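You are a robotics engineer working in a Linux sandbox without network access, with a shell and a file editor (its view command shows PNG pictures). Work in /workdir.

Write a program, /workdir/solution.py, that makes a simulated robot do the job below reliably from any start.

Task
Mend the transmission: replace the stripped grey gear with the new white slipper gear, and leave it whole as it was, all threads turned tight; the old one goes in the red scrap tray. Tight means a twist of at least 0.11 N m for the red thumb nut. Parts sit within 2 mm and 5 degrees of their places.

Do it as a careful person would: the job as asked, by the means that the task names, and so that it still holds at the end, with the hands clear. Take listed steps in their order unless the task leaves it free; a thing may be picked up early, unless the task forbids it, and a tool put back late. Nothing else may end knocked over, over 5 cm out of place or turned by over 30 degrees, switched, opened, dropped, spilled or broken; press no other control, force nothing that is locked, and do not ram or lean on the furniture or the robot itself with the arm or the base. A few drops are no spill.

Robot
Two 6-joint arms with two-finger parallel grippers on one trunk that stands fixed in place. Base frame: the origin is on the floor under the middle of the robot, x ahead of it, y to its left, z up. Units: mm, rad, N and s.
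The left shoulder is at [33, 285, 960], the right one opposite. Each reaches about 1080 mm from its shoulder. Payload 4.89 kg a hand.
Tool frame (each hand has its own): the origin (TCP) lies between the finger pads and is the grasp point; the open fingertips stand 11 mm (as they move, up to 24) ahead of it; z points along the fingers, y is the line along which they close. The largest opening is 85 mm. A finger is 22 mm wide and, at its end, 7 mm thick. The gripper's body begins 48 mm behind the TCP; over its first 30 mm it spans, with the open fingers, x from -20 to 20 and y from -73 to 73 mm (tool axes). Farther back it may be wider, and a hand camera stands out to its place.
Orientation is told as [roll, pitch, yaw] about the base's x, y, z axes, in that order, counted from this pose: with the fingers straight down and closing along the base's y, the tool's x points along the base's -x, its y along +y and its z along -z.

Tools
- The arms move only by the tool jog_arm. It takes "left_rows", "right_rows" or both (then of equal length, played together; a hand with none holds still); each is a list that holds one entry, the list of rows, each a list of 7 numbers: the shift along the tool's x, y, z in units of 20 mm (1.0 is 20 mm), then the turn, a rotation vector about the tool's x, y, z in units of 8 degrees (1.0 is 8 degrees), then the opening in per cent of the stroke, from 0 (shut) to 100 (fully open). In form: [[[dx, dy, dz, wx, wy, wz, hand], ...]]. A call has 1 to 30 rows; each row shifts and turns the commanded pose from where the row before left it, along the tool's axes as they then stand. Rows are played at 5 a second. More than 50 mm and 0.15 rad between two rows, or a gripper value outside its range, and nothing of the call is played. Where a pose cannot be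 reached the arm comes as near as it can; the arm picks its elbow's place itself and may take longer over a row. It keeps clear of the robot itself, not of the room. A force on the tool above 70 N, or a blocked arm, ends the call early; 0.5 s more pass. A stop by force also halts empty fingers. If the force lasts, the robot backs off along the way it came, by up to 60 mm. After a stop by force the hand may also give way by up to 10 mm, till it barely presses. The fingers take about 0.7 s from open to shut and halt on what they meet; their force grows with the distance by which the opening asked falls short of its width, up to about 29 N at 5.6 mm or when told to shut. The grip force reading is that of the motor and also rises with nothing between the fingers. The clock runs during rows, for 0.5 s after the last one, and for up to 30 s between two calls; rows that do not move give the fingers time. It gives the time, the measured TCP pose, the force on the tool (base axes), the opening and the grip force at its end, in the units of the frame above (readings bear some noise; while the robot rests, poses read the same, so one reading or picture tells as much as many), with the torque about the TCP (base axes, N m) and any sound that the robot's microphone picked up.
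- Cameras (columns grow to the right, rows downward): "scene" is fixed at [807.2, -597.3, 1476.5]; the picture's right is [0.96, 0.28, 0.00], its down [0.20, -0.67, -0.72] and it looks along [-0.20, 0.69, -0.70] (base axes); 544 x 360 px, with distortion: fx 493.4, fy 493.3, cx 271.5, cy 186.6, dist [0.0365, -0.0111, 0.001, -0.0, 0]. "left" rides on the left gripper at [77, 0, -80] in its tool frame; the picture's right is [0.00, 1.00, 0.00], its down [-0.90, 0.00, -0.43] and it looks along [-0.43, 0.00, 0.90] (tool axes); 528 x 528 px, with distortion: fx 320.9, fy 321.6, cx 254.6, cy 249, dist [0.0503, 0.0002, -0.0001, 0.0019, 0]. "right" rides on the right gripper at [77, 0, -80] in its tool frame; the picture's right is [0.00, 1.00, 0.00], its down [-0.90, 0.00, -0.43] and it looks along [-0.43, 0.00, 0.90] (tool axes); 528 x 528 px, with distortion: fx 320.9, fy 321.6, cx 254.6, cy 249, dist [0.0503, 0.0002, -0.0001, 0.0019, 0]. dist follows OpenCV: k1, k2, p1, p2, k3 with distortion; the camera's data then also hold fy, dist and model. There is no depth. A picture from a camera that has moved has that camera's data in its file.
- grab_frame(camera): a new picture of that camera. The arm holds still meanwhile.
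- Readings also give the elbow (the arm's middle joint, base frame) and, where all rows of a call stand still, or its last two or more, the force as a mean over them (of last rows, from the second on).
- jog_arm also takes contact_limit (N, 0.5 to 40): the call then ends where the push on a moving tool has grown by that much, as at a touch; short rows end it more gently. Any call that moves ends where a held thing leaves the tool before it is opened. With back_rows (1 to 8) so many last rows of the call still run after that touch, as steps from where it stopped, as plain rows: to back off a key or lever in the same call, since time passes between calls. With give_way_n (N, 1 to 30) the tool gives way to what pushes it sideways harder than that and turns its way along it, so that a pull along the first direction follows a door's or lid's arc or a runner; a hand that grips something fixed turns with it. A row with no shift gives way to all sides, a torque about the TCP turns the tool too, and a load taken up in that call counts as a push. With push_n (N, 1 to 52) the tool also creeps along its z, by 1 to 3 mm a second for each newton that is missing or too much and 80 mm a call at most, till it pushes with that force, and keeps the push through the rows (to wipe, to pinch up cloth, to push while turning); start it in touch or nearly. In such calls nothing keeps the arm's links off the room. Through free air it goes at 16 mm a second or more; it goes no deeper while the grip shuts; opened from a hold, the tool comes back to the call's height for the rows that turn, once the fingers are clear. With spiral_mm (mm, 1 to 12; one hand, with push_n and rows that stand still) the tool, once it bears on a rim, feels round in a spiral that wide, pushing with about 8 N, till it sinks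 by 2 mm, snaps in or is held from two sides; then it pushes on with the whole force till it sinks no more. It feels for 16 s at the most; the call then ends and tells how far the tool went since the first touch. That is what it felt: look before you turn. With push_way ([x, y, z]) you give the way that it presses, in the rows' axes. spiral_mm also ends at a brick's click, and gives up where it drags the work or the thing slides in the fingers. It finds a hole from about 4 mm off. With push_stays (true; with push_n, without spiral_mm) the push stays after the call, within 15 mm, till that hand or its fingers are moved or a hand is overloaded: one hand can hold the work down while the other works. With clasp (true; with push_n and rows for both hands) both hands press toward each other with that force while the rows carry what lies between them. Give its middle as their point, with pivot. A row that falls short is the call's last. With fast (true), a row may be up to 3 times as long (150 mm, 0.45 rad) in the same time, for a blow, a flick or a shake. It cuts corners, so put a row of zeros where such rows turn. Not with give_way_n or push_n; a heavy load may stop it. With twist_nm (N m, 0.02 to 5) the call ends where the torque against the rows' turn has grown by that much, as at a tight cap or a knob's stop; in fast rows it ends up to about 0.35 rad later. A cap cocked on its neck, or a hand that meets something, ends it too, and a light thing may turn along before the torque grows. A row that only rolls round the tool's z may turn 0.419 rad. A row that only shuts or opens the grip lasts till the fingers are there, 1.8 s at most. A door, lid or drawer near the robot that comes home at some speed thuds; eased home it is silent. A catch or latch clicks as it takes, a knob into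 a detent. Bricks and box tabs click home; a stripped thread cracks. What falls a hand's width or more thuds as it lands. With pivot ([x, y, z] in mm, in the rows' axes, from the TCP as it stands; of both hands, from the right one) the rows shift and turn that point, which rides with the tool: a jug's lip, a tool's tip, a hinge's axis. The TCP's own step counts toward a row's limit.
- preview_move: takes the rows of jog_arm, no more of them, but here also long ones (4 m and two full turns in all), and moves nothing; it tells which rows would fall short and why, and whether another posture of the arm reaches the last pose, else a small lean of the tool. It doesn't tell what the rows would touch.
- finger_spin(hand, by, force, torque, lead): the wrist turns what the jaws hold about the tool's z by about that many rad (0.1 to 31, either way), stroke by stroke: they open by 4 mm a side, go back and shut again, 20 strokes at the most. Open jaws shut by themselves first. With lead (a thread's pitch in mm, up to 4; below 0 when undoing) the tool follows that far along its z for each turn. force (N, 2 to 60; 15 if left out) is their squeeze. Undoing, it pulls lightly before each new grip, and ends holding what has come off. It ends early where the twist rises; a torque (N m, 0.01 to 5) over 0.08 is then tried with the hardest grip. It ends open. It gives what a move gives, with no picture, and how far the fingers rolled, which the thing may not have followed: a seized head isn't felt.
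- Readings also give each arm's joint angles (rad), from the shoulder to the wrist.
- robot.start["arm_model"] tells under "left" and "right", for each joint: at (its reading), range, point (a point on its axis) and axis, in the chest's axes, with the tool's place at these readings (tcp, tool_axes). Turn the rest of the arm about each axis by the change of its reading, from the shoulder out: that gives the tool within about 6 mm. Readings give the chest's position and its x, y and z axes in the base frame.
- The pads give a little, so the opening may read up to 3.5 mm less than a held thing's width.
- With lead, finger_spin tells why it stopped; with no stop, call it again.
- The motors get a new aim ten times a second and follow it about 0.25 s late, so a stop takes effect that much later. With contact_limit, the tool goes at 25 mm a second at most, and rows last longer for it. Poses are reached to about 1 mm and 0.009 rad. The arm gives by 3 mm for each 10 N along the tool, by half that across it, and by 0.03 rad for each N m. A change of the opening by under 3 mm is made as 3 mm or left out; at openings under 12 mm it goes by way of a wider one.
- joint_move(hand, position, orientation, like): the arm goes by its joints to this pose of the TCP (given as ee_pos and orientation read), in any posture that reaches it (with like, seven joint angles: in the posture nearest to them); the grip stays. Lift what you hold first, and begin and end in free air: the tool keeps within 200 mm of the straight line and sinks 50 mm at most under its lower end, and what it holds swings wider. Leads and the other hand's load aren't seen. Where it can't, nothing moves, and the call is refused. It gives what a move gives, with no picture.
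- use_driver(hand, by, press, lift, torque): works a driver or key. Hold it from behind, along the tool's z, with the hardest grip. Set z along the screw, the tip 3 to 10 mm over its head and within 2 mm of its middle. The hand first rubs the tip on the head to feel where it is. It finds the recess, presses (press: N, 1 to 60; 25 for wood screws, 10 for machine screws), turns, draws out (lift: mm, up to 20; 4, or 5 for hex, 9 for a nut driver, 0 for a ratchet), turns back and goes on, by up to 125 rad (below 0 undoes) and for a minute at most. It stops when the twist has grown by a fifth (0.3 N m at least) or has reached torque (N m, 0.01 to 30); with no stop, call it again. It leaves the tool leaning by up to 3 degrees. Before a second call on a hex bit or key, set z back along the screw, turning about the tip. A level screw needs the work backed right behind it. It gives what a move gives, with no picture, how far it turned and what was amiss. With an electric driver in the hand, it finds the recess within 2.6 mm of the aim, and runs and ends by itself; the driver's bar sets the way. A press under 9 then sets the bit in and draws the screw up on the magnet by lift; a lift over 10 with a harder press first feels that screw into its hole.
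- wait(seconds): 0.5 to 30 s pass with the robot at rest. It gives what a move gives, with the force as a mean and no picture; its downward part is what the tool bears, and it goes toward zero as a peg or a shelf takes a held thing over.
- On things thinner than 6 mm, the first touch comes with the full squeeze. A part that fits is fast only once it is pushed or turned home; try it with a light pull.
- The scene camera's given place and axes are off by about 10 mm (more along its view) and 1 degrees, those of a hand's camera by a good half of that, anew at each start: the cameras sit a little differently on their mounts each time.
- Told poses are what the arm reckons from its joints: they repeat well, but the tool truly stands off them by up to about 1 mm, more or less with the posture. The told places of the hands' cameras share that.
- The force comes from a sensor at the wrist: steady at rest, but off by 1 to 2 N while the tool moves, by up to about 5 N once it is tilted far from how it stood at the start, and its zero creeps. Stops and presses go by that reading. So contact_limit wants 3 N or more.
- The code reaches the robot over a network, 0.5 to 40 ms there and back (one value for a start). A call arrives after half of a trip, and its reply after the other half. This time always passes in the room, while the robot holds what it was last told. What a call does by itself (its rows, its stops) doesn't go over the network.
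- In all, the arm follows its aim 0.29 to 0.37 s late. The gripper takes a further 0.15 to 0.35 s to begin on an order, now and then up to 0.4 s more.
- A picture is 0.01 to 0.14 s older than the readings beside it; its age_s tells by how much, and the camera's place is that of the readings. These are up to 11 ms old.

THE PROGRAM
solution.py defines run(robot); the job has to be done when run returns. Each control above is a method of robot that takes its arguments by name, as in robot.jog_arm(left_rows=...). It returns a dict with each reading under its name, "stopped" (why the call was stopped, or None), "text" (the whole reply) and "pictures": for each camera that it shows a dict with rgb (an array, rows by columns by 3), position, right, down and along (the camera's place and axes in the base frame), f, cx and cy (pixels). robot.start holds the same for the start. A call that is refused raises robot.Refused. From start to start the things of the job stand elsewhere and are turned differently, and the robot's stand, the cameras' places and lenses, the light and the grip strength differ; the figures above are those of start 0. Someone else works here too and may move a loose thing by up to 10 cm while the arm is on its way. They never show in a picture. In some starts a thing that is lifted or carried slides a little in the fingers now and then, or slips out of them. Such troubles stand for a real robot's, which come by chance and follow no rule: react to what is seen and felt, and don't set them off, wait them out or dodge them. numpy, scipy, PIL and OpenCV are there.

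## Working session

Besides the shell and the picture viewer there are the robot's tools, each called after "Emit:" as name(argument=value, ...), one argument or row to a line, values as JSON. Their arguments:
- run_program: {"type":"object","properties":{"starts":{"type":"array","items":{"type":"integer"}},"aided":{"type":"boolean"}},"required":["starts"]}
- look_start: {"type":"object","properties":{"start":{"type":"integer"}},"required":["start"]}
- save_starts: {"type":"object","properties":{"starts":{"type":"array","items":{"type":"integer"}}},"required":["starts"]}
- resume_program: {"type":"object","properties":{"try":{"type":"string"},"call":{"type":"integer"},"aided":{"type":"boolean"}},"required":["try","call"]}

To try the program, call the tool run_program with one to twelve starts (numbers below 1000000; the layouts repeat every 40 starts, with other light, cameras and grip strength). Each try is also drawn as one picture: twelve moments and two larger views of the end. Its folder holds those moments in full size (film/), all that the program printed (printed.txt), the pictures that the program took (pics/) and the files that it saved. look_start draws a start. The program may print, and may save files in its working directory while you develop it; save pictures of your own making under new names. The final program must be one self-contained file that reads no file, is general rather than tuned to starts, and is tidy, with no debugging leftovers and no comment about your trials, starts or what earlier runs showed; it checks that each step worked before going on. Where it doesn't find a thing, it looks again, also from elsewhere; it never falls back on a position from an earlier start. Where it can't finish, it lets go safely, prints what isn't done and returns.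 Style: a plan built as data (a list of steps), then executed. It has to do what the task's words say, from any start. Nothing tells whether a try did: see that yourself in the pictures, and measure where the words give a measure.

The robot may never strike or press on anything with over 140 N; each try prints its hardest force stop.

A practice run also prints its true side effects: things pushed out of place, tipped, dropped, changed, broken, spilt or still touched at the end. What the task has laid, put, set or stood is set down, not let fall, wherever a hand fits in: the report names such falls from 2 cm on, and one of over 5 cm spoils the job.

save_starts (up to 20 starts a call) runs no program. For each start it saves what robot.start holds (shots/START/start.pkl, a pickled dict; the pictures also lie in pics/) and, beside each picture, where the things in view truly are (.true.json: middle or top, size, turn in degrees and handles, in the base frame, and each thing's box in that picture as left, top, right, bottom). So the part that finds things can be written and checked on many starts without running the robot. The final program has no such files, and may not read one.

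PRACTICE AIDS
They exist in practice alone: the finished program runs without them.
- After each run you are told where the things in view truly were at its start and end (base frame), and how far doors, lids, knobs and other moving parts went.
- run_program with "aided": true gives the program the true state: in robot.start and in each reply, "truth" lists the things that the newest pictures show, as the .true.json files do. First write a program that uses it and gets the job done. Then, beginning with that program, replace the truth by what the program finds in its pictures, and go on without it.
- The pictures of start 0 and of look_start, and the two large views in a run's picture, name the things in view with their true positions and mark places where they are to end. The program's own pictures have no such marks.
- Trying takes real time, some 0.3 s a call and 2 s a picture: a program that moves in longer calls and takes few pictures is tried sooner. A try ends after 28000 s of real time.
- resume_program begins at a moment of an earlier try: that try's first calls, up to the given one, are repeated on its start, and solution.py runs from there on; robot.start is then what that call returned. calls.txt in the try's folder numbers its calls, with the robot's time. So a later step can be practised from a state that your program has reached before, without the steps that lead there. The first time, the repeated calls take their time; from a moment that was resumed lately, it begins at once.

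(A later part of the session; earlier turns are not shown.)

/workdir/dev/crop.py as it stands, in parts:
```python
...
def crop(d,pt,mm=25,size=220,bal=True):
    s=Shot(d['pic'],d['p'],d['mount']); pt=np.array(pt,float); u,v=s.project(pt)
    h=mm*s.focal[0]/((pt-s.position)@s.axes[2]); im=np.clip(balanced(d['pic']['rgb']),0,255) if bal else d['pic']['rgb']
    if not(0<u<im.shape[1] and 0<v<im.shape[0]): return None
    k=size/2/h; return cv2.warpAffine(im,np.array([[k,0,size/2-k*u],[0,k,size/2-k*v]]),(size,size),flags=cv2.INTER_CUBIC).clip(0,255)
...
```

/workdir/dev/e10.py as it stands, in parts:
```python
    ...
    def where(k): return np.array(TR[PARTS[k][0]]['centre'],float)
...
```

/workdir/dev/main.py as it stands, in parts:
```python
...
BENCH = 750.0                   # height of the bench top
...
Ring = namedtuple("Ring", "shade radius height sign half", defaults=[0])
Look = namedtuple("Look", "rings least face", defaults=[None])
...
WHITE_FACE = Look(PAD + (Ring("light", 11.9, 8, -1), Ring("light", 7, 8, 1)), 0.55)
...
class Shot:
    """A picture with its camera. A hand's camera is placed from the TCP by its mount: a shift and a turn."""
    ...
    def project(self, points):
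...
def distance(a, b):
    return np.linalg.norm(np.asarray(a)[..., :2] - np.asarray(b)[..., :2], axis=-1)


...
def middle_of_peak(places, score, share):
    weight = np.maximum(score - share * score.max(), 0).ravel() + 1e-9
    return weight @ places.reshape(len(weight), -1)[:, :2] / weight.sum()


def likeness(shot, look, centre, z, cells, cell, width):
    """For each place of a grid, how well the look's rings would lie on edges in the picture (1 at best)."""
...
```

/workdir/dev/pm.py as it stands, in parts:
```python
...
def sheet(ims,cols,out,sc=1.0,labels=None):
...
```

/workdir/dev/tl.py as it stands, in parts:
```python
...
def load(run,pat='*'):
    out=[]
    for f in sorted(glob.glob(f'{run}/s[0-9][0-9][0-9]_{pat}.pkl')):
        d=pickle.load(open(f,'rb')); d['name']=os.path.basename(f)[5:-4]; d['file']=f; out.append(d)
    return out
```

```bash
cd /workdir; sed -n 680,1000p dev/main.py; cat dev/mk.sh; cat dev/wrap.py
```

```text
        self.carry(dict(z=z + 8, step=5), dict(z=z - 6, step=2.5), contact_limit=3.5)
        if arm.position[2] > z + 6:
            self.map.blocked |= self.map.disc(arm.position, part.radius + 10)
            raise Setback(f"something is in the way under the {part.name}")
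        self.let_go(part, wider)

    def park(self):
        """Stands the held part on a free bit of the bench."""
        part, arm = self.held, self.arm
        spot = self.free_spot(part)
        yaw = self.grip_yaw(part, spot)
        if abs(arm.yaw) > 2.2:
            self.carry(dict(yaw=yaw))
        self.carry(dict(to=spot, yaw=yaw))
        self.set_down(part, BENCH)
        if not self.see(part, self.hover(spot, arm.aim[2], yaw), spot, 15):
            self.seek(part)

    def line_up(self, part, yaw=0.0):
        """Brings the held part's bore over the shaft; gives how far it sits off the TCP, along the tool's x."""
        arm = self.arm
        self.carry(dict(to=arm.shaft, yaw=0))
        self.carry(dict(yaw=yaw, rest=1))
        underside = arm.position[2] - grip_height(part, 0)
        seen = find_round(arm.look(), part.held, arm.position[:2], underside, 6)
        if seen is None and part is not COVER:
            raise Setback(f"the {part.name} sits askew in the fingers")
        offset = 0.0 if seen is None else (seen - arm.position[:2]) @ arm.axes[:2, 0]
        arm.centre_on(arm.shaft + offset * heading(yaw))
        return offset

    def lower_onto_shaft(self, part, rise, slack):
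        """Lowers the held part until it rests so far over its seat, feeling for the shaft if it lands on it."""
        arm, z = self.arm, grip_height(part, BENCH + part.seat) + rise
        self.carry(dict(z=z - 3, step=3), contact_limit=6)
        if arm.position[2] > z + slack:
            arm.feel_round(8)
            self.carry(dict(z=z - 3, step=3), contact_limit=6)
        if arm.position[2] > z + 4:
            raise Setback(f"the {part.name} does not go down to its seat")

    # The nut

    def nut_is_fast(self, idle):
        """Pulls lightly on the gripped nut; idle is the force that the hand reads when it is free."""
        for _ in range(2):
            self.arm.go(dict(dz=2.5, rest=2))
            if self.arm.lift < idle - 2.8:
                return True
        return False

    def regrip_nut(self, yaw):
        """Lets the nut go, winds the wrist to this yaw and grips again; gives the twist read meanwhile."""
        arm, z = self.arm, grip_height(NUT, BENCH + NUT.seat + self.nut_rise)
        arm.go(dict(z=z), dict(gap=NUT.width + 11), dict(to=arm.shaft), dict(yaw=yaw, rest=1))
        idle = arm.twist
        self.grip(NUT)
        return idle

    def turn_nut(self, start, end, **options):
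        """One stroke of the wrist, following the thread; False if it was stopped."""
        arm = self.arm
        self.regrip_nut(start)
        done = arm.move(dict(yaw=(start + end) / 2), dict(dz=(end - start) / (2 * np.pi)), dict(yaw=end), **options)
        self.nut_rise = np.clip(self.nut_rise + (arm.yaw - start) / (2 * np.pi), 0, THREAD)
        return done

    def unscrew(self):
        """Undoes the nut and ends gripping it."""
        low, high = self.arm.yaw_range()
        idle = self.arm.lift
        for _ in range(12):
            self.turn_nut(low, high)
            if self.nut_rise > THREAD / 2 and not self.nut_is_fast(idle):
                self.nut_rise = THREAD
                return
        raise Setback("the thumb nut does not come off")

    def start_thread(self):
        """Sets the held nut on the shaft and turns it, about its own axis, until the thread has it."""
        arm = self.arm
        self.carry(dict(to=arm.shaft, yaw=0))
        high = arm.yaw_range()[1]
        offset = self.line_up(NUT, high)
        idle = arm.lift
        self.lower_onto_shaft(NUT, THREAD, 1.3)
        axis, z = arm.aim[:2] - offset * heading(arm.yaw), arm.position[2]
        for end in (high - 3.0, high - 5.6):
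            yaws = np.linspace(arm.yaw, end, 25)[1:]
            self.carry(dict(z=z - 2), *[dict(to=axis + offset * heading(yaw), yaw=yaw) for yaw in yaws], dict(z=z))
            if self.nut_is_fast(idle):
                self.held, self.nut_rise = None, THREAD - 0.5
                return
        raise Setback("the thumb nut does not catch the thread")

    def strain_nut(self):
        """Turns the nut on in small steps until the pads slip; gives the twist that it was seen to bear."""
        arm = self.arm
        idle = self.regrip_nut(arm.yaw_range()[1])
        twists = []
        for _ in range(20):
            arm.go(dict(yaw=arm.yaw - 0.12, rest=2))
            twists.append(arm.twist - idle)
        return sorted(twists)[-2]

    # The steps of the plan

    def survey(self):
        """Finds the transmission, the scrap tray and the new gear."""
        if self.map is None:
            self.shaft = self.find_transmission()
        self.use()
        shots = [self.hover(self.shaft, OVERVIEW), self.scene()]
        self.tray = first_found(*(find_tray(shot, self.shaft, 300) for shot in shots))
        if self.tray is None:
            self.seek_tray()
        if not any(self.see(NEW_GEAR, shot, self.shaft, 350) for shot in shots):
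            self.seek(NEW_GEAR)

    def find_transmission(self):
        def pictures():
            yield from (Shot(picture) for picture in self.robot.start["pictures"].values())
            for arm in self.arms:
                self.stand_aside(arm)
            yield self.scene()
            for arm in self.arms:
                for angle in (-0.6, 0.0, 0.6):
                    arm.go(dict(to=[*(arm.base + 700 * heading(angle)), BENCH + 330], rest=1))
                    yield arm.look()
                self.stand_aside(arm)

        self.arm = None
        for shot in pictures():
            place = find_motor_plate(shot)
            if place is not None:
                return place
        raise Setback("the transmission is not to be seen")

    def take_off(self, part):
        """Takes a part off the shaft and stands it on the bench."""
        self.use()
        if part not in self.places or self.is_back_on(part):
            self.hover(self.arm.shaft, TRAVEL - 10)
            self.lift_off(part)
            self.park()
        else:
            self.seek(part)

    def scrap(self, part):
        """Takes the old gear off the shaft and lays it in the tray."""
        arm = self.use([*self.tray[0], CARRY + 25])
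        self.tray = first_found(find_tray(self.hover(self.tray[0], TRAVEL + 30), self.tray[0], 130))
        if self.tray is None:
            self.seek_tray()
        if self.inspect_shaft() is part:
            self.lift_off(part)
        else:
            self.pick_up(part)
        for _ in range(4):
            middle, angle = self.tray
            choices = [yaw for yaw in angle + np.pi * np.array([-1.5, -0.5, 0.5, 1.5]) if abs(yaw) < 2.2]
            self.carry(dict(to=arm.within(middle, arm.aim[2], 2), yaw=self.grip_yaw(part, middle, choices), rest=1))
            seen = find_tray(arm.look(), middle, 130)
            if seen is None:
                break
            if distance(seen[0], middle) < 8 and distance(arm.position, middle) < 8:
                self.set_down(part, BENCH + 5, wider=8)
                place = find_round(self.hover(middle, TRAVEL - 30, arm.yaw), part.loose, middle, BENCH + 4, 25)
                if place is None:
                    raise Setback(f"the {part.name} is not to be seen in the tray")
                return
            self.tray = seen
        raise Setback("the scrap tray is not where it was seen")

    def fit(self, part):
        """Puts a part from the bench onto the shaft."""
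        if self.is_back_on(part):
            return
        self.pick_up(part)
        self.line_up(part)
        self.lower_onto_shaft(part, 0, 4)
        self.let_go(part, 12)
        self.confirm(part)

    def screw_on(self, part):
        """Starts the nut on its thread, runs it down and tightens it."""
        if not self.is_back_on(part):
            self.pick_up(part)
            self.start_thread()
        else:
            self.reach_for(part, self.arm.shaft, BENCH + part.seat + self.nut_rise)
        low, high = self.arm.yaw_range()
        borne = 0.0
        for stroke in range(14):
            if self.turn_nut(high, low, twist_nm=0.08) and stroke < 8 or self.nut_rise > 1.5:
                continue
            borne = self.strain_nut()
            if borne > 1.2 * TIGHT:
                break
        if borne < TIGHT:
            raise Setback(f"the {part.name} bears only {borne:.2f} N m")
        self.nut_rise = 0.0
        self.let_go(part)
        self.confirm(part)

    def snap_on(self, part):
        """Sets the cover over the gear and presses it home with the shut fingers."""
        if not self.is_back_on(part):
            self.pick_up(part)
            self.line_up(part)
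            self.lower_onto_shaft(part, 1.5, 4)
            self.let_go(part)
        arm, top = self.arm, BENCH + part.seat + part.height + 24
        arm.go(dict(z=top + 10, step=15), dict(to=arm.shaft, gap=0))
        arm.heard = ""
        arm.move(dict(z=top - 20, step=1.5), contact_limit=32)
        snapped = "snap" in arm.heard
        arm.go(dict(z=top + 15, step=10))
        if not snapped:
            self.lift_off(part)
            raise Setback(f"the {part.name} did not snap home")
        self.confirm(part)

    def is_back_on(self, part):
        """Whether a part whose fitting was broken off has ended on the shaft all the same."""
        near = distance(self.places.get(part, self.shaft), self.shaft) < 40
        return near and self.use() and self.inspect_shaft() is part

    def confirm(self, part):
        if self.inspect_shaft() is not part:
            raise Setback(f"the {part.name} is not to be seen on the shaft")
        self.places.pop(part, None)

    def withdraw(self):
        """Takes the hand clear of the work."""
        if self.arm:
            self.rise()
            self.arm.go(dict(to=self.arm.within(self.arm.aim, OVERVIEW), gap=OPEN))

    def recover(self):
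        """After a setback: stands a held part on the bench, or lets go of what is fast, and lifts the hand."""
        arm = self.arm
        if self.held:
            self.carry(dict(z=grip_height(self.held, CARRY), step=8))
            self.park()
        elif arm:
            arm.move(dict(gap=min(OPEN, arm.gap + 12) if arm.opening == 0 else arm.opening))
            self.rise()


def first_found(*results):
    return next((result for result in results if result is not None), None)


Step = namedtuple("Step", "words action parts")
PLAN = [
    Step("find the transmission, the scrap tray and the white gear", Job.survey, ()),
    Step("take off the cover", Job.take_off, (COVER,)),
    Step("unscrew the thumb nut", Job.take_off, (NUT,)),
    Step("take off the spring", Job.take_off, (SPRING,)),
    Step("take off the pressure plate", Job.take_off, (PLATE,)),
    Step("lay the grey gear in the scrap tray", Job.scrap, (OLD_GEAR,)),
    Step("fit the white gear", Job.fit, (NEW_GEAR,)),
    Step("put back the pressure plate", Job.fit, (PLATE,)),
    Step("put back the spring", Job.fit, (SPRING,)),
    Step("screw the thumb nut on tight", Job.screw_on, (NUT,)),
    Step("snap the cover back on", Job.snap_on, (COVER,)),
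    Step("take the hands clear", Job.withdraw, ()),
]


def succeeds(robot, attempts, action, *arguments, between=None):
    """Tries an action up to so many times, telling what went wrong each time."""
    for _ in range(attempts):
        try:
            action(*arguments)
            return True
        except (Setback, robot.Refused) as trouble:
            print(f"Setback: {trouble}")
            if between:
                between()
    return False


def run(robot):
    job = Job(robot)
    for number, step in enumerate(PLAN):
        if not succeeds(robot, ATTEMPTS, step.action, job, *step.parts,
                        between=lambda: succeeds(robot, 3, job.recover)):
            succeeds(robot, 1, job.withdraw)
            print("Not done: " + "; ".join(left.words for left in PLAN[number:-1]))
            return
    print("The transmission is mended.")
cd /workdir/dev; cat main.py "$@" > ../solution.py; python3 -c "import ast;ast.parse(open('../solution.py').read())"


# ======== development logging ========
import pickle as _pk, sys as _sys, time as _time, traceback as _tb
np.set_printoptions(precision=1,suppress=True,linewidth=250)
_LOG=open('log.txt','w'); _ST=dict(clock=0,n=0,truth={},calls=0)
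_NAMES={'clear gear cover':'cover','red thumb nut':'nut','green slipper spring':'spring','silver pressure plate':'plate','stripped grey gear':'old','white slipper gear':'new','red scrap tray':'tray'}
def _log(*a): print('[%5.1f #%d]'%(_ST['clock'],_ST['calls']),*a,file=_LOG,flush=True)
def _where():
    f=_sys._getframe(2); out=[]
    while f:
        n=f.f_code.co_name
        if n not in('move','go','run','_run','succeeds','<lambda>','<module>','call','carry','<genexpr>','<listcomp>') and f.f_code.co_filename==_where.__code__.co_filename: out.append(n)
        f=f.f_back
    return '>'.join(out[::-1])
def _truth(d):
    for t in d.get('truth',[]):
        k=_NAMES.get(t['name'])
        if k and 'centre' in t:
            new=(tuple(t['centre']),t.get('tilt')); old=_ST['truth'].get(k); _ST['truth'][k]=new
            if old is None or np.abs(np.subtract(old[0],new[0])).max()>1.5 or abs((old[1] or 0)-(new[1] or 0))>1: _log('      TRUE',k,t['centre'],'yaw',t.get('yaw'),'tilt',t.get('tilt'))
class _Proxy:
    def __init__(s,r): s._r=r; s.start=r.start; s.Refused=r.Refused; _truth(r.start)
    def __getattr__(s,name):
        def call(**k):
            _ST['calls']+=1; d=getattr(s._r,name)(**k)
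            if name=='grab_frame':
                _ST['n']+=1; cam=k['camera']; job=_ST.get('job'); a=job and next((a for a in job.arms if a.side==cam),None); _truth(d); w=_where()
                _pk.dump(dict(pic=d['pictures'][cam],p=a and a.position,R=a and a.axes,mount=a and a.mount,gap=a and a.gap,truth=dict(_ST['truth']),side=cam,where=w),open('s%03d_%s.pkl'%(_ST['n'],w.replace('>','-')),'wb')); _log('  pic',_ST['n'],w)
            else:
                side='left' if 'left_rows' in k or k.get('hand')=='left' else 'right' if name!='wait' else _ST['job'].arm.side; _ST['clock']=d['clock']; g=lambda n:np.array(d[side+'_'+n])
                said=' '.join(l for l in d['text'].split('\n') if not l.startswith(('left_','right_','chest','clock','right joints','left joints')))
                said=said.replace("the force on the tool changed by as much as was asked; the commanded pose now lies on the row's line, as far along as the tool got",'TOUCH')
                _log(side[0],_where(),g('ee_pos'),'yaw %.2f'%g('orientation')[2],'gap',g('finger_gap'),'sq',g('finger_force'),'f',g('ft_force'),'tw',g('wrist_torque')[2],said)
            return d
        return call
_likeness=likeness
def likeness(*a):
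    p,s=_likeness(*a); _ST['score']=s.max(); return p,s
_find_round=find_round
def find_round(shot,look,centre,z,span,shun=()):
    r=_find_round(shot,look,centre,z,span,shun)
    name=next((p.name+'.'+k for p in(OLD_GEAR,NEW_GEAR,PLATE,SPRING,NUT,COVER) for k in('loose','held','fitted') if getattr(p,k) is look),'bare' if look is BARE_SHAFT else 'box')
    _log('      find',name,r,'score %.2f/%.2f'%(_ST['score'],look.least),'span',span); return r
_find_tray=find_tray
def find_tray(*a):
    r=_find_tray(*a); _log('      tray',r and (r[0],round(np.degrees(r[1])))); return r
_fit_mount=fit_mount
def fit_mount(shots,c):
    r=_fit_mount(shots,c); _log('      mount',None if r is None else (r-shots[0].told_mount)*[1,1,1,1e3,1e3,1e3]); return r
_init=Job.__init__
def _newinit(s,r): _init(s,r); _ST['job']=s
Job.__init__=_newinit
_sinit=Setback.__init__
def _setb(s,*a): _sinit(s,*a); _log('SETBACK',*a)
Setback.__init__=_setb
_strain=Job.strain_nut
def _st(s): r=_strain(s); _log('BORNE %.3f'%r); return r
Job.strain_nut=_st
_run=run
def run(robot):
    t=_time.time()
    try: _run(_Proxy(robot))
    except Exception: _log('CRASH',_tb.format_exc()); print('CRASH')
    _log('END real %.0f s'%(_time.time()-t))
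    j=_ST['job']
    if j.map is not None: cv2.imwrite('map.png',np.dstack([j.map.bare*200,j.map.bare*200,j.map.blocked*255]).astype(np.uint8))
```

```bash
cd /workdir; ls runs | tail -40; cat dev/tl.py dev/crop.py dev/pm.py dev/drop.py; ls runs/020_start207 runs/019_start32 | head -120
```

```text
014_start40
014_start41
014_start48
014_start53
015_start43
015_start47
015_start49
015_start50
015_start51
015_start52
015_start54
015_start55
015_start56
015_start57
015_start59
015_start60
019_start101
019_start103
019_start119
019_start121
019_start124
019_start125
019_start144
019_start156
019_start25
019_start32
019_start37
019_start50
020_start121
020_start202
020_start203
020_start204
020_start205
020_start206
020_start207
020_start209
020_start210
020_start211
020_start212
020_start32
import pickle,glob,os,numpy as np,time
np.set_printoptions(precision=2,suppress=True,linewidth=200)
def load(run,pat='*'):
    out=[]
    for f in sorted(glob.glob(f'{run}/s[0-9][0-9][0-9]_{pat}.pkl')):
        d=pickle.load(open(f,'rb')); d['name']=os.path.basename(f)[5:-4]; d['file']=f; out.append(d)
    return out
import sys; sys.path.insert(0,'/workdir/dev')
from main import *
from tl import *
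from pm import sheet
def crop(d,pt,mm=25,size=220,bal=True):
    s=Shot(d['pic'],d['p'],d['mount']); pt=np.array(pt,float); u,v=s.project(pt)
    h=mm*s.focal[0]/((pt-s.position)@s.axes[2]); im=np.clip(balanced(d['pic']['rgb']),0,255) if bal else d['pic']['rgb']
    if not(0<u<im.shape[1] and 0<v<im.shape[0]): return None
    k=size/2/h; return cv2.warpAffine(im,np.array([[k,0,size/2-k*u],[0,k,size/2-k*v]]),(size,size),flags=cv2.INTER_CUBIC).clip(0,255)
if __name__=='__main__':
    ims=[];lab=[]
    for d in load('/workdir/runs/019_start121')[45:54]:
        if d['side']!='scene': ims.append(crop(d,[742,124,761],22)); lab.append(d['file'].split('/')[-1][:4])
    ims=ims[:6];lab=lab[:6]
    for d in load('/workdir/runs/019_start32','fit*')[5:14]:
        c=crop(d,[867,-130,758],40)
        if c is not None and len(ims)<12: ims.append(c); lab.append(d['file'].split('/')[-1][:4])
    sheet(ims,6,'/tmp/a.png',1,lab)
import sys,cv2,numpy as np,pickle,glob
def sheet(ims,cols,out,sc=1.0,labels=None):
    r=[]
    for i,im in enumerate(ims):
        im=np.ascontiguousarray(im)
        if im.ndim==2: im=np.dstack([im]*3)
        im=im.astype(np.uint8)
        if sc!=1: im=cv2.resize(im,None,fx=sc,fy=sc,interpolation=cv2.INTER_CUBIC if sc>1 else cv2.INTER_AREA)
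        if r and im.shape!=r[0].shape: im=cv2.resize(im,r[0].shape[1::-1])
        if labels: cv2.putText(im,labels[i],(3,13),0,0.42,(255,255,0),1)
        r.append(im)
    while len(r)%cols: r.append(np.zeros_like(r[0]))
    cv2.imwrite(out,np.vstack([np.hstack(r[i:i+cols]) for i in range(0,len(r),cols)])[...,::-1])
if __name__=='__main__':
    out,cols,sc,crop=sys.argv[1],int(sys.argv[2]),float(sys.argv[3]),sys.argv[4]
    ims=[];lab=[]
    for f in sys.argv[5:]:
        im=pickle.load(open(f,'rb'))['pic']['rgb']
        if crop!='-': x0,y0,x1,y1=map(int,crop.split(',')); im=im[y0:y1,x0:x1]
        ims.append(im); p=f.split('/'); lab.append(p[-2].split('start')[-1]+' '+p[-1][1:-4])
    sheet(ims,cols,out,sc,lab)

# ======== experiment: how parts land ========
import random as _rnd
def _views(job,part):
    job.arm.go(dict(gap=OPEN),dict(z=TRAVEL+20))
    job.hover(job.shaft,OVERVIEW)
    key=_NAMES[next(n for n in _NAMES if n.endswith(part.name.split()[-1]) and part.name.split()[0] in n)]
    (c,tilt)=_ST['truth'][key]; c=np.array(c)
    if distance(c,job.shaft)<250:
        for yaw in (0,1.6,-1.6): job.hover(c[:2],TRAVEL,yaw)
    (c,tilt)=_ST['truth'][key]; c=np.array(c); job.places[part]=c[:2]
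    print('LANDED',key,(c-[*job.shaft,750]).round(),'r',round(distance(c,job.shaft)),'tilt',tilt)
    return c
def _drop(job,part):
    arm=job.arm; way=_rnd.choice([4,8,15,25,35,50]); a=_rnd.uniform(0,6.28)
    job.carry(dict(yaw=0)); job.carry(dict(to=arm.shaft+way*heading(a),rest=1))
    arm.move(dict(gap=part.width+4)); job.held=None
    print('way',way,end=' '); return _views(job,part)
def _run(robot):
    _rnd.seed(float(robot.start['left_ee_pos'][0])+_time.time())
    job=Job(robot); job.survey()
    try:
        for part in (COVER,NUT,SPRING,PLATE,OLD_GEAR):
            job.hover(job.arm.shaft,TRAVEL-10); job.lift_off(part)
            if part is COVER and _rnd.random()<0.6: job.park(); continue
            c=_drop(job,part)
            if distance(c,job.shaft)<40 and c[2]>785: break
    except Setback as e: print(e)
runs/019_start32:
calls.txt
film
film.png
log.txt
map.png
pics
printed.txt
s001_survey-use-calibrate-look.pkl
s002_survey-use-calibrate-look.pkl
s003_survey-use-calibrate-look.pkl
s004_survey-use-calibrate-look.pkl
s005_survey-use-calibrate-look.pkl
s006_survey-use-calibrate-look.pkl
s007_survey-use-inspect_shaft-hover-look.pkl
s008_survey-hover-look.pkl
s009_survey-scene.pkl
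s010_take_off-hover-look.pkl
s011_take_off-park-hover-look.pkl
s012_take_off-hover-look.pkl
s013_take_off-park-hover-look.pkl
s014_take_off-hover-look.pkl
s015_take_off-park-hover-look.pkl
s016_take_off-hover-look.pkl
s017_take_off-park-hover-look.pkl
s018_scrap-hover-look.pkl
s019_scrap-inspect_shaft-hover-look.pkl
s020_scrap-look.pkl
s021_scrap-hover-look.pkl
s022_fit-pick_up-use-calibrate-look.pkl
s023_fit-pick_up-use-calibrate-look.pkl
s024_fit-pick_up-use-calibrate-look.pkl
s025_fit-pick_up-use-calibrate-look.pkl
s026_fit-pick_up-use-calibrate-look.pkl
s027_fit-pick_up-use-calibrate-look.pkl
s028_fit-pick_up-use-inspect_shaft-hover-look.pkl
s029_fit-pick_up-hover-look.pkl
s030_fit-pick_up-seek-wide_looks-hover-look.pkl
s031_fit-pick_up-seek-wide_looks-hover-look.pkl
s032_fit-pick_up-seek-wide_looks-hover-look.pkl
s033_fit-pick_up-seek-wide_looks-hover-look.pkl
s034_fit-pick_up-seek-wide_looks-scene.pkl
s035_fit-pick_up-seek-wide_looks-hover-look.pkl
s036_fit-pick_up-seek-wide_looks-hover-look.pkl
s037_fit-pick_up-seek-wide_looks-hover-look.pkl
s038_fit-pick_up-seek-wide_looks-hover-look.pkl
s039_fit-pick_up-seek-wide_looks-hover-look.pkl
s040_fit-pick_up-seek-wide_looks-hover-look.pkl
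s041_fit-pick_up-hover-look.pkl
s042_fit-pick_up-seek-wide_looks-hover-look.pkl
s043_fit-pick_up-seek-wide_looks-hover-look.pkl
s044_fit-pick_up-seek-wide_looks-hover-look.pkl
s045_fit-pick_up-seek-wide_looks-hover-look.pkl
s046_fit-pick_up-seek-wide_looks-scene.pkl
s047_fit-pick_up-seek-wide_looks-hover-look.pkl
s048_fit-pick_up-seek-wide_looks-hover-look.pkl
s049_fit-pick_up-seek-wide_looks-hover-look.pkl
s050_fit-pick_up-seek-wide_looks-hover-look.pkl
s051_fit-pick_up-seek-wide_looks-hover-look.pkl
s052_fit-pick_up-seek-wide_looks-hover-look.pkl
s053_fit-pick_up-hover-look.pkl
s054_fit-pick_up-seek-wide_looks-hover-look.pkl
s055_fit-pick_up-seek-wide_looks-hover-look.pkl
s056_fit-pick_up-seek-wide_looks-hover-look.pkl
s057_fit-pick_up-seek-wide_looks-hover-look.pkl
s058_fit-pick_up-seek-wide_looks-scene.pkl
s059_fit-pick_up-seek-wide_looks-hover-look.pkl
s060_fit-pick_up-seek-wide_looks-hover-look.pkl
s061_fit-pick_up-seek-wide_looks-hover-look.pkl
s062_fit-pick_up-seek-wide_looks-hover-look.pkl
s063_fit-pick_up-seek-wide_looks-hover-look.pkl
s064_fit-pick_up-seek-wide_looks-hover-look.pkl
s065_fit-pick_up-hover-look.pkl
s066_fit-pick_up-seek-wide_looks-hover-look.pkl
s067_fit-pick_up-seek-wide_looks-hover-look.pkl
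s068_fit-pick_up-seek-wide_looks-hover-look.pkl
s069_fit-pick_up-seek-wide_looks-hover-look.pkl
s070_fit-pick_up-seek-wide_looks-scene.pkl
s071_fit-pick_up-seek-wide_looks-hover-look.pkl
s072_fit-pick_up-seek-wide_looks-hover-look.pkl
s073_fit-pick_up-seek-wide_looks-hover-look.pkl
s074_fit-pick_up-seek-wide_looks-hover-look.pkl
s075_fit-pick_up-seek-wide_looks-hover-look.pkl
s076_fit-pick_up-seek-wide_looks-hover-look.pkl
s077_fit-pick_up-hover-look.pkl
s078_fit-pick_up-seek-wide_looks-hover-look.pkl
s079_fit-pick_up-seek-wide_looks-hover-look.pkl
s080_fit-pick_up-seek-wide_looks-hover-look.pkl
s081_fit-pick_up-seek-wide_looks-hover-look.pkl
s082_fit-pick_up-seek-wide_looks-scene.pkl
s083_fit-pick_up-seek-wide_looks-hover-look.pkl
s084_fit-pick_up-seek-wide_looks-hover-look.pkl
s085_fit-pick_up-seek-wide_looks-hover-look.pkl
s086_fit-pick_up-seek-wide_looks-hover-look.pkl
s087_fit-pick_up-seek-wide_looks-hover-look.pkl
s088_fit-pick_up-seek-wide_looks-hover-look.pkl
solution.py

runs/020_start207:
calls.txt
film
film.png
log.txt
map.png
pics
printed.txt
s001_survey-use-calibrate-look.pkl
s002_survey-use-calibrate-look.pkl
s003_survey-use-calibrate-look.pkl
s004_survey-use-calibrate-look.pkl
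s005_survey-use-calibrate-look.pkl
s006_survey-use-calibrate-look.pkl
s007_survey-use-inspect_shaft-hover-look.pkl
s008_survey-hover-look.pkl
s009_survey-scene.pkl
s010_survey-seek-wide_looks-hover-look.pkl
s011_survey-seek-wide_looks-hover-look.pkl
s012_survey-seek-wide_looks-hover-look.pkl
s013_survey-seek-wide_looks-hover-look.pkl
s014_survey-seek-wide_looks-scene.pkl
```

```bash
cd /workdir; grep -v "^\[.*\] [lr] " runs/020_start207/log.txt | cut -c1-150 | head -60; python3 dev/pm.py /tmp/a.png 3 0.9 - runs/020_start207/s00[189]* runs/020_start207/s01[0-2]*
```

```text
[  0.0 #0]       TRUE new [767.0, -228.0, 754.0] yaw 102.0 tilt 0
[  0.0 #0]       TRUE plate [686.0, -21.0, 807.0] yaw -45.0 tilt 0
[  0.0 #0]       TRUE nut [686.0, -21.0, 829.0] yaw -45.0 tilt 0
[  0.0 #0]       TRUE cover [686.0, -21.0, 815.0] yaw -45.0 tilt 0
[  0.0 #0]       TRUE old [686.0, -21.0, 798.0] yaw -45.0 tilt 0
[  0.0 #0]       TRUE tray [516.0, 36.0, 761.0] yaw -45.0 tilt 0
[  7.0 #4]   pic 1 survey>use>calibrate>look
[  7.0 #4]       find box [683.9 -21.4] score 0.61/0.40 span 80
[ 10.4 #6]   pic 2 survey>use>calibrate>look
[ 10.4 #6]       find box [683.4 -22.9] score 0.53/0.40 span 80
[ 12.8 #8]       TRUE spring [686.0, -21.0, 818.0] yaw -45.0 tilt 0
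[ 12.8 #8]   pic 3 survey>use>calibrate>look
[ 18.6 #10]   pic 4 survey>use>calibrate>look
[ 18.6 #10]       find box [683.2 -22.7] score 0.54/0.40 span 80
[ 20.1 #12]   pic 5 survey>use>calibrate>look
[ 21.7 #14]   pic 6 survey>use>calibrate>look
[ 21.7 #14]       mount [ 1.1  0.3  0.2  0.8  0.9 -0.3]
[ 21.7 #14]       find box [684.6 -20.5] score 0.61/0.40 span 60
[ 21.7 #14]       find box [682.9 -22.1] score 0.53/0.40 span 60
[ 21.7 #14]       find box [685.4 -22.1] score 0.47/0.40 span 60
[ 21.7 #14]       find box [683.9 -22.3] score 0.54/0.40 span 60
[ 21.7 #14]       find box [685.8 -20.2] score 0.62/0.40 span 60
[ 21.7 #14]       find box [684.9 -20.8] score 0.60/0.40 span 60
[ 25.0 #16]   pic 7 survey>use>inspect_shaft>hover>look
[ 25.0 #16]       find thumb nut.fitted [686.3 -20.5] score 0.63/0.45 span 4
[ 25.0 #16]       find cover.fitted [686.2 -20.6] score 0.40/0.22 span 0.6
[ 26.7 #18]   pic 8 survey>hover>look
[ 26.7 #19]   pic 9 survey>scene
[ 26.7 #19]       tray None
[ 26.7 #19]       tray (array([511.5,  42.5]), -45)
[ 26.7 #19]       find white gear.loose None score 0.43/0.55 span 350
[ 26.7 #19]       find white gear.loose None score 0.33/0.55 span 350
[ 29.2 #21]   pic 10 survey>seek>wide_looks>hover>look
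[ 29.2 #21]       find white gear.loose None score 0.42/0.55 span 200
[ 31.9 #24]   pic 11 survey>seek>wide_looks>hover>look
[ 31.9 #24]       find white gear.loose None score 0.28/0.55 span 200
[ 33.5 #26]   pic 12 survey>seek>wide_looks>hover>look
[ 33.5 #26]       find white gear.loose None score 0.42/0.55 span 200
[ 37.0 #29]   pic 13 survey>seek>wide_looks>hover>look
[ 37.0 #29]       find white gear.loose None score 0.44/0.55 span 200
[ 41.4 #31]   pic 14 survey>seek>wide_looks>scene
[ 41.4 #31]       find white gear.loose None score 0.31/0.55 span 400
[ 45.1 #33]   pic 15 survey>seek>wide_looks>hover>look
[ 45.1 #33]       find white gear.loose None score 0.39/0.55 span 220
[ 47.2 #35]   pic 16 survey>seek>wide_looks>hover>look
[ 47.2 #35]       find white gear.loose None score 0.44/0.55 span 220
[ 49.2 #37]   pic 17 survey>seek>wide_looks>hover>look
[ 49.2 #37]       find white gear.loose None score 0.52/0.55 span 220
[ 51.3 #39]   pic 18 survey>seek>wide_looks>hover>look
[ 51.3 #39]       find white gear.loose None score 0.35/0.55 span 220
[ 53.4 #41]   pic 19 survey>seek>wide_looks>hover>look
[ 53.4 #41]       find white gear.loose None score 0.39/0.55 span 220
[ 55.5 #43]   pic 20 survey>seek>wide_looks>hover>look
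[ 55.5 #43]       find white gear.loose None score 0.44/0.55 span 220
[ 55.5 #43] SETBACK the white gear is not to be seen
[ 55.5 #43] CRASH Traceback (most recent call last):
  File "solution.py", line 1035, in run
    try: _run(_Proxy(robot))
         ~~~~^^^^^^^^^^^^^^^
  File "solution.py", line 1060, in _run
```

View /tmp/a.png

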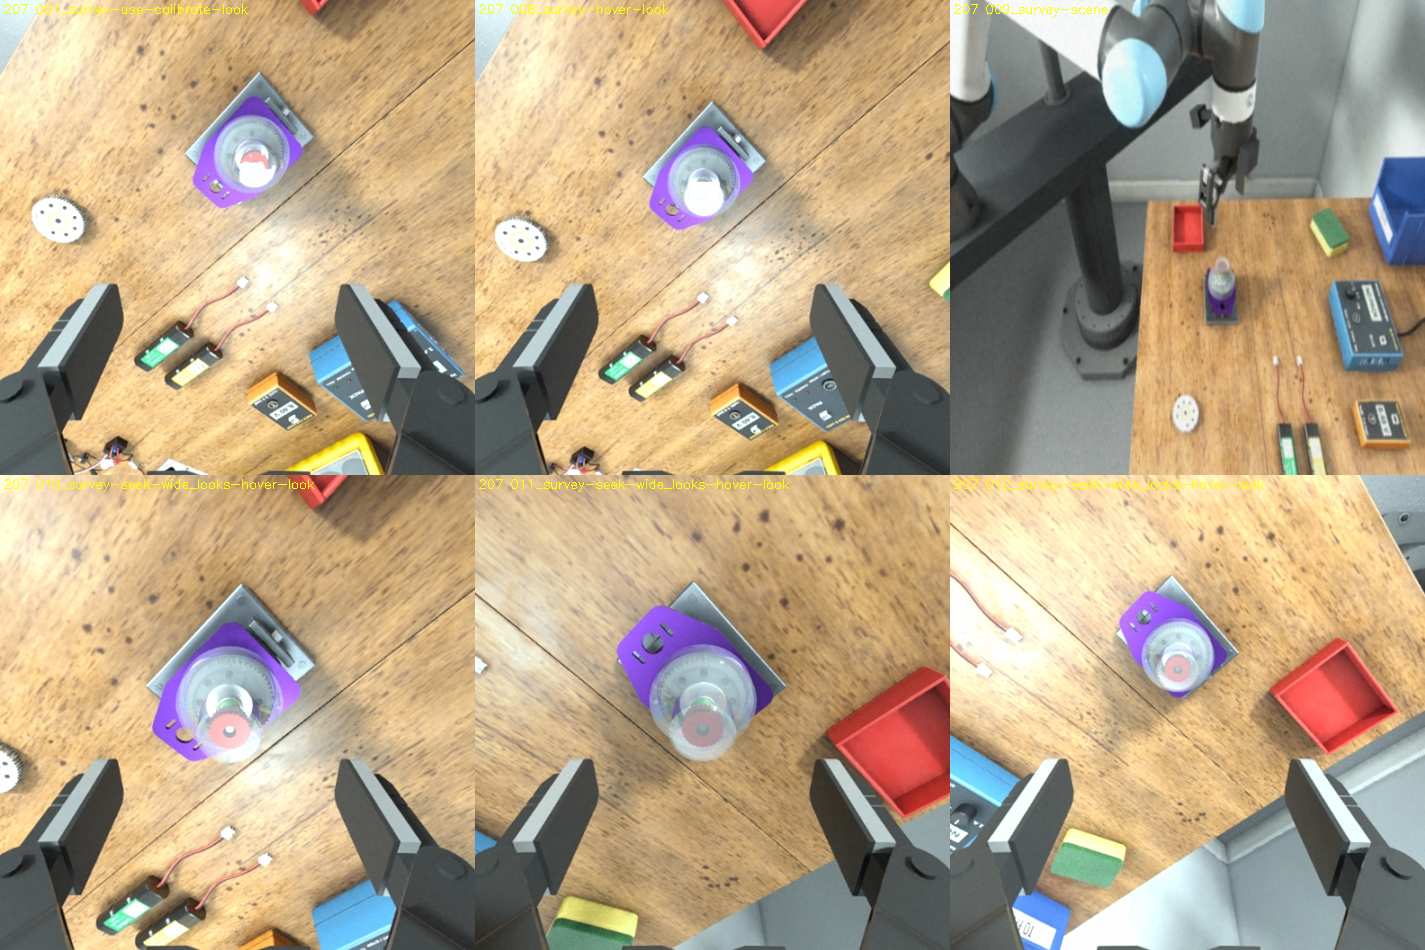

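```bash
cd /workdir/dev; cat > t21.py <<'E'
import sys; sys.path.insert(0,'/workdir/dev')
from crop import *
ims=[];lab=[]
import random; random.seed(1)
runs=sorted(glob.glob('/workdir/runs/01[459]_*')+glob.glob('/workdir/runs/020_*'))
for r in ['019_start32','020_start207','019_start103','019_start25','015_start50','019_start125']:
    n=0
    ds=load('/workdir/runs/'+r)
    random.shuffle(ds)
    for d in ds:
        if d['side']=='scene' or 'new' not in d['truth']: continue
        c=np.array(d['truth']['new'][0]); s=Shot(d['pic'],d['p'],d['mount'])
        u,v=s.project(c)
        if 40<u<490 and 40<v<400 and np.linalg.norm(s.position-c)<330:
            ims.append(crop(d,c,38,200)); lab.append(r[9:]+' '+d['file'].split('/')[-1][:4]+' z%d'%c[2]); n+=1
            if n==7: break
    while len(ims)%7: ims.append(np.zeros((200,200,3))); lab.append('')
sheet(ims,7,'/tmp/a.png',1,lab)
E
python3 t21.py
```

```text
(no output)
```

View /tmp/a.png

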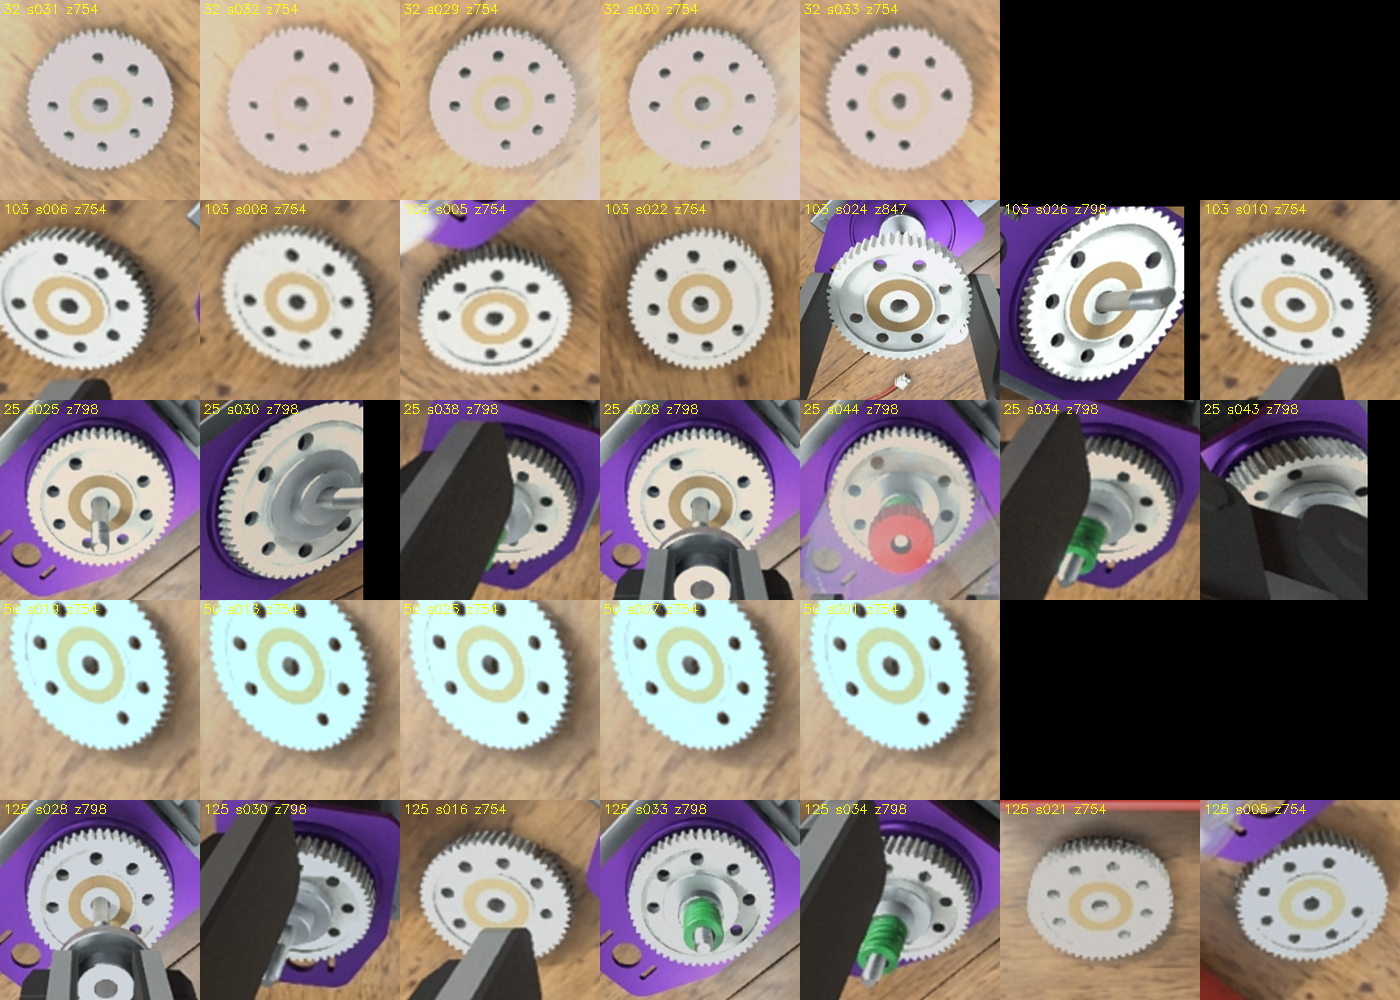

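```bash
cd /workdir/dev; nproc; free -g | head -2; cat > t22.py <<'E'
import sys; sys.path.insert(0,'/workdir/dev')
from main import *
from tl import *
from multiprocessing import Pool
cv2.setNumThreads(1)
LOOKS={'pad':WHITE_FACE,
 'out':Look((Ring("light",26.3,8,1),Ring("blue",26.5,8,1),Ring("light",2.8,8,-1)),0.5,("white",22,8)),
 'out2':Look((Ring("light",26.3,8,1),Ring("light",2.8,8,-1)),0.5,("white",22,8)),
 'all':Look(WHITE_FACE.rings[:2]+(Ring("light",26.3,8,1),Ring("blue",26.5,8,1),Ring("light",2.8,8,-1)),0.5),
}
def one(f):
    d=pickle.load(open(f,'rb'))
    if 'new' not in d['truth']: return
    c=np.array(d['truth']['new'][0])
    if abs(c[2]-754)>1.5: return
    if d['side']!='scene' and d['gap']<60: return
    s=Shot(d['pic'],d['p'],d['mount']); raw=cv2.GaussianBlur(d['pic']['rgb'],(0,0),0.7)
    s.masks['white']=raw.min(2)>200
    u,v=s.project(c); H,W=raw.shape[:2]; vis=30<u<W-30 and 30<v<(H-30 if d['side']=='scene' else 330)
    out=dict(f=f,vis=vis,dist=np.linalg.norm(s.position-c),side=d['side'],lum=raw[int(np.clip(v,0,H-1)),int(np.clip(u,0,W-1))])
    for k,l in LOOKS.items():
        pixel=out['dist']/s.focal[0]; cell=float(np.clip(pixel,1,1.5))
        pl,sc=likeness(s,l,c,BENCH,int(260/cell),cell,1.3*cell)
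        near=distance(pl,c)<(25 if d['side']=='scene' else 10); far=distance(pl,c)>40
        if 'old' in d['truth']: far&=distance(pl,d['truth']['old'][0])>30
        res=[]
        for m in (near,far):
            p=pl.reshape(-1,2)[np.where(m,sc,-9).argmax()]
            p2,s2=likeness(s,l,p,BENCH,12,0.2,min(1.5*np.linalg.norm(s.position-[*p,750])/s.focal[0],2.0))
            res+=[s2.max(),middle_of_peak(p2,s2,0.85)]
        out[k]=res
    out['c']=c
    return out
if __name__=='__main__':
    fs=[]
    for r in sorted(glob.glob('/workdir/runs/01[459]_*')+glob.glob('/workdir/runs/020_*')):
        g=sorted(glob.glob(r+'/s[0-9][0-9][0-9]_*.pkl')); sel=[f for f in g if 'calibrate' not in f and ('survey' in f or 'fit-pick_up' in f)]
        fs+=sel[:14]
    with Pool(4) as p: R=[r for r in p.map(one,fs,4) if r]
    pickle.dump(R,open('/tmp/white.pkl','wb')); print(len(R))
E
time python3 t22.py
cat > t23.py <<'E'
import pickle,numpy as np
R=pickle.load(open('/tmp/white.pkl','rb'))
for k in ('pad','out','out2','all'):
    for scene in (0,1):
        V=[r for r in R if r['vis'] and (r['side']=='scene')==scene]; A=[r for r in R if (r['side']=='scene')==scene]
        print(k,'scene' if scene else 'hand',len(V),'true pct',np.percentile([r[k][0] for r in V],[0,5,10,25,50]).round(2),'false',np.sort([r[k][2] for r in A])[-5:].round(2))
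for r in R:
    if r['vis'] and r['pad'][0]<0.6: print(r['f'][14:50],r['side'],int(r['dist']),[(round(float(r[k][0]),2),round(float(np.linalg.norm(r[k][1]-r['c'][:2])),1)) for k in ('pad','out','out2','all')])
E
python3 t23.py
```

```text
2
               total        used        free      shared  buff/cache   available
Mem:               3           0           3           0           0           3
197
pad hand 112 true pct [0.07 0.24 0.45 0.74 0.88] false [0.54 0.55 0.55 0.57 0.58]
pad scene 41 true pct [0.17 0.23 0.27 0.39 0.6 ] false [0.47 0.48 0.5  0.5  0.5 ]
out hand 112 true pct [0.   0.13 0.68 0.79 0.88] false [0.4  0.41 0.41 0.43 0.45]
out scene 41 true pct [0.34 0.7  0.72 0.79 0.87] false [0.37 0.37 0.39 0.39 0.4 ]
out2 hand 112 true pct [0.   0.09 0.79 0.91 0.96] false [0.56 0.56 0.59 0.63 0.65]
out2 scene 41 true pct [0.36 0.8  0.86 0.89 0.92] false [0.5  0.5  0.53 0.54 0.55]
all hand 112 true pct [0.19 0.61 0.73 0.83 0.89] false [0.41 0.41 0.41 0.41 0.46]
all scene 41 true pct [0.21 0.55 0.64 0.72 0.75] false [0.33 0.34 0.34 0.38 0.61]
014_start48/s007_survey-use-inspect_ left 280 [(0.22, 2.1), (0.24, 2.9), (0.16, 2.8), (0.19, 10.4)]
014_start48/s028_fit-pick_up-use-ins right 279 [(0.2, 6.7), (0.51, 3.6), (0.53, 3.4), (0.37, 2.1)]
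015_start47/s009_survey-scene.pkl scene 762 [(0.49, 6.4), (0.9, 6.1), (0.93, 6.3), (0.8, 6.3)]
015_start49/s009_survey-scene.pkl scene 873 [(0.53, 15.0), (0.83, 15.1), (0.89, 15.2), (0.77, 15.0)]
015_start52/s007_survey-use-inspect_ right 265 [(0.57, 1.3), (0.59, 2.1), (0.67, 2.0), (0.56, 1.7)]
015_start55/s009_survey-scene.pkl scene 1204 [(0.31, 14.6), (0.9, 14.7), (0.91, 14.6), (0.71, 14.6)]
015_start57/s009_survey-scene.pkl scene 1097 [(0.58, 10.4), (0.88, 9.7), (0.9, 9.9), (0.76, 10.1)]
015_start59/s009_survey-scene.pkl scene 851 [(0.46, 7.3), (0.92, 6.8), (0.94, 6.8), (0.81, 7.1)]
015_start60/s009_survey-scene.pkl scene 1308 [(0.19, 13.3), (0.78, 12.9), (0.8, 13.1), (0.55, 13.1)]
019_start103/s009_survey-scene.pkl scene 958 [(0.51, 13.9), (0.73, 14.0), (0.89, 14.1), (0.69, 14.0)]
019_start119/s009_survey-scene.pkl scene 793 [(0.25, 7.1), (0.36, 22.3), (0.41, 15.7), (0.23, 13.7)]
019_start121/s009_survey-scene.pkl scene 995 [(0.39, 7.6), (0.79, 7.5), (0.88, 7.7), (0.64, 7.7)]
019_start125/s009_survey-scene.pkl scene 787 [(0.3, 10.4), (0.87, 10.0), (0.91, 10.3), (0.72, 10.2)]
019_start156/s008_survey-hover-look. right 374 [(0.56, 0.4), (0.89, 0.5), (0.95, 0.2), (0.84, 0.4)]
019_start25/s009_survey-scene.pkl scene 869 [(0.6, 17.1), (0.8, 16.8), (0.92, 17.2), (0.75, 17.1)]
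019_start32/s009_survey-scene.pkl scene 762 [(0.31, 13.0), (0.89, 12.7), (0.92, 12.9), (0.72, 12.8)]
019_start32/s029_fit-pick_up-hover-l right 219 [(0.44, 0.8), (0.75, 0.8), (0.84, 0.6), (0.7, 0.7)]
019_start32/s030_fit-pick_up-seek-wi right 219 [(0.31, 0.8), (0.7, 0.8), (0.77, 0.6), (0.6, 0.7)]
019_start32/s031_fit-pick_up-seek-wi right 219 [(0.49, 0.6), (0.82, 0.1), (0.89, 0.1), (0.76, 0.2)]
019_start32/s032_fit-pick_up-seek-wi right 304 [(0.23, 0.5), (0.81, 0.3), (0.83, 0.3), (0.62, 0.3)]
019_start32/s033_fit-pick_up-seek-wi right 304 [(0.45, 1.0), (0.87, 1.1), (0.91, 0.9), (0.78, 1.0)]
019_start32/s034_fit-pick_up-seek-wi scene 762 [(0.31, 13.0), (0.89, 12.7), (0.92, 12.9), (0.72, 12.8)]
019_start32/s035_fit-pick_up-seek-wi right 448 [(0.09, 8.8), (0.84, 1.7), (0.86, 1.5), (0.53, 1.8)]
019_start32/s036_fit-pick_up-seek-wi right 546 [(0.07, 9.1), (0.79, 2.2), (0.82, 2.0), (0.48, 2.2)]
019_start50/s009_survey-scene.pkl scene 1117 [(0.17, 13.7), (0.34, 24.2), (0.36, 26.4), (0.21, 21.8)]
020_start121/s009_survey-scene.pkl scene 995 [(0.39, 7.6), (0.79, 7.5), (0.88, 7.7), (0.64, 7.7)]
020_start203/s009_survey-scene.pkl scene 832 [(0.54, 10.6), (0.87, 10.4), (0.9, 10.7), (0.8, 10.6)]
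020_start206/s009_survey-scene.pkl scene 779 [(0.58, 6.3), (0.92, 6.1), (0.94, 6.1), (0.83, 6.3)]
020_start207/s008_survey-hover-look. right 394 [(0.41, 1.3), (0.88, 1.4), (0.95, 1.1), (0.77, 1.3)]
020_start207/s009_survey-scene.pkl scene 798 [(0.27, 4.4), (0.9, 4.2), (0.91, 4.2), (0.72, 4.4)]
020_start207/s014_survey-seek-wide_l scene 798 [(0.23, 23.2), (0.89, 4.3), (0.91, 4.3), (0.71, 4.5)]
020_start207/s015_survey-seek-wide_l right 438 [(0.24, 1.4), (0.87, 1.6), (0.91, 1.4), (0.67, 1.5)]
020_start207/s019_survey-seek-wide_l right 492 [(0.24, 0.8), (0.78, 0.5), (0.86, 0.3), (0.62, 0.6)]
020_start207/s020_survey-seek-wide_l right 412 [(0.42, 1.0), (0.89, 1.0), (0.95, 0.9), (0.78, 1.0)]
020_start212/s007_survey-use-inspect right 269 [(0.54, 1.5), (0.76, 2.6), (0.82, 2.5), (0.68, 2.1)]
020_start212/s009_survey-scene.pkl scene 879 [(0.51, 16.6), (0.72, 16.7), (0.84, 16.8), (0.71, 16.6)]
020_start32/s009_survey-scene.pkl scene 762 [(0.31, 13.0), (0.89, 12.7), (0.92, 12.9), (0.72, 12.8)]
real	0m50.411s
user	1m22.778s
sys	0m16.247s
```

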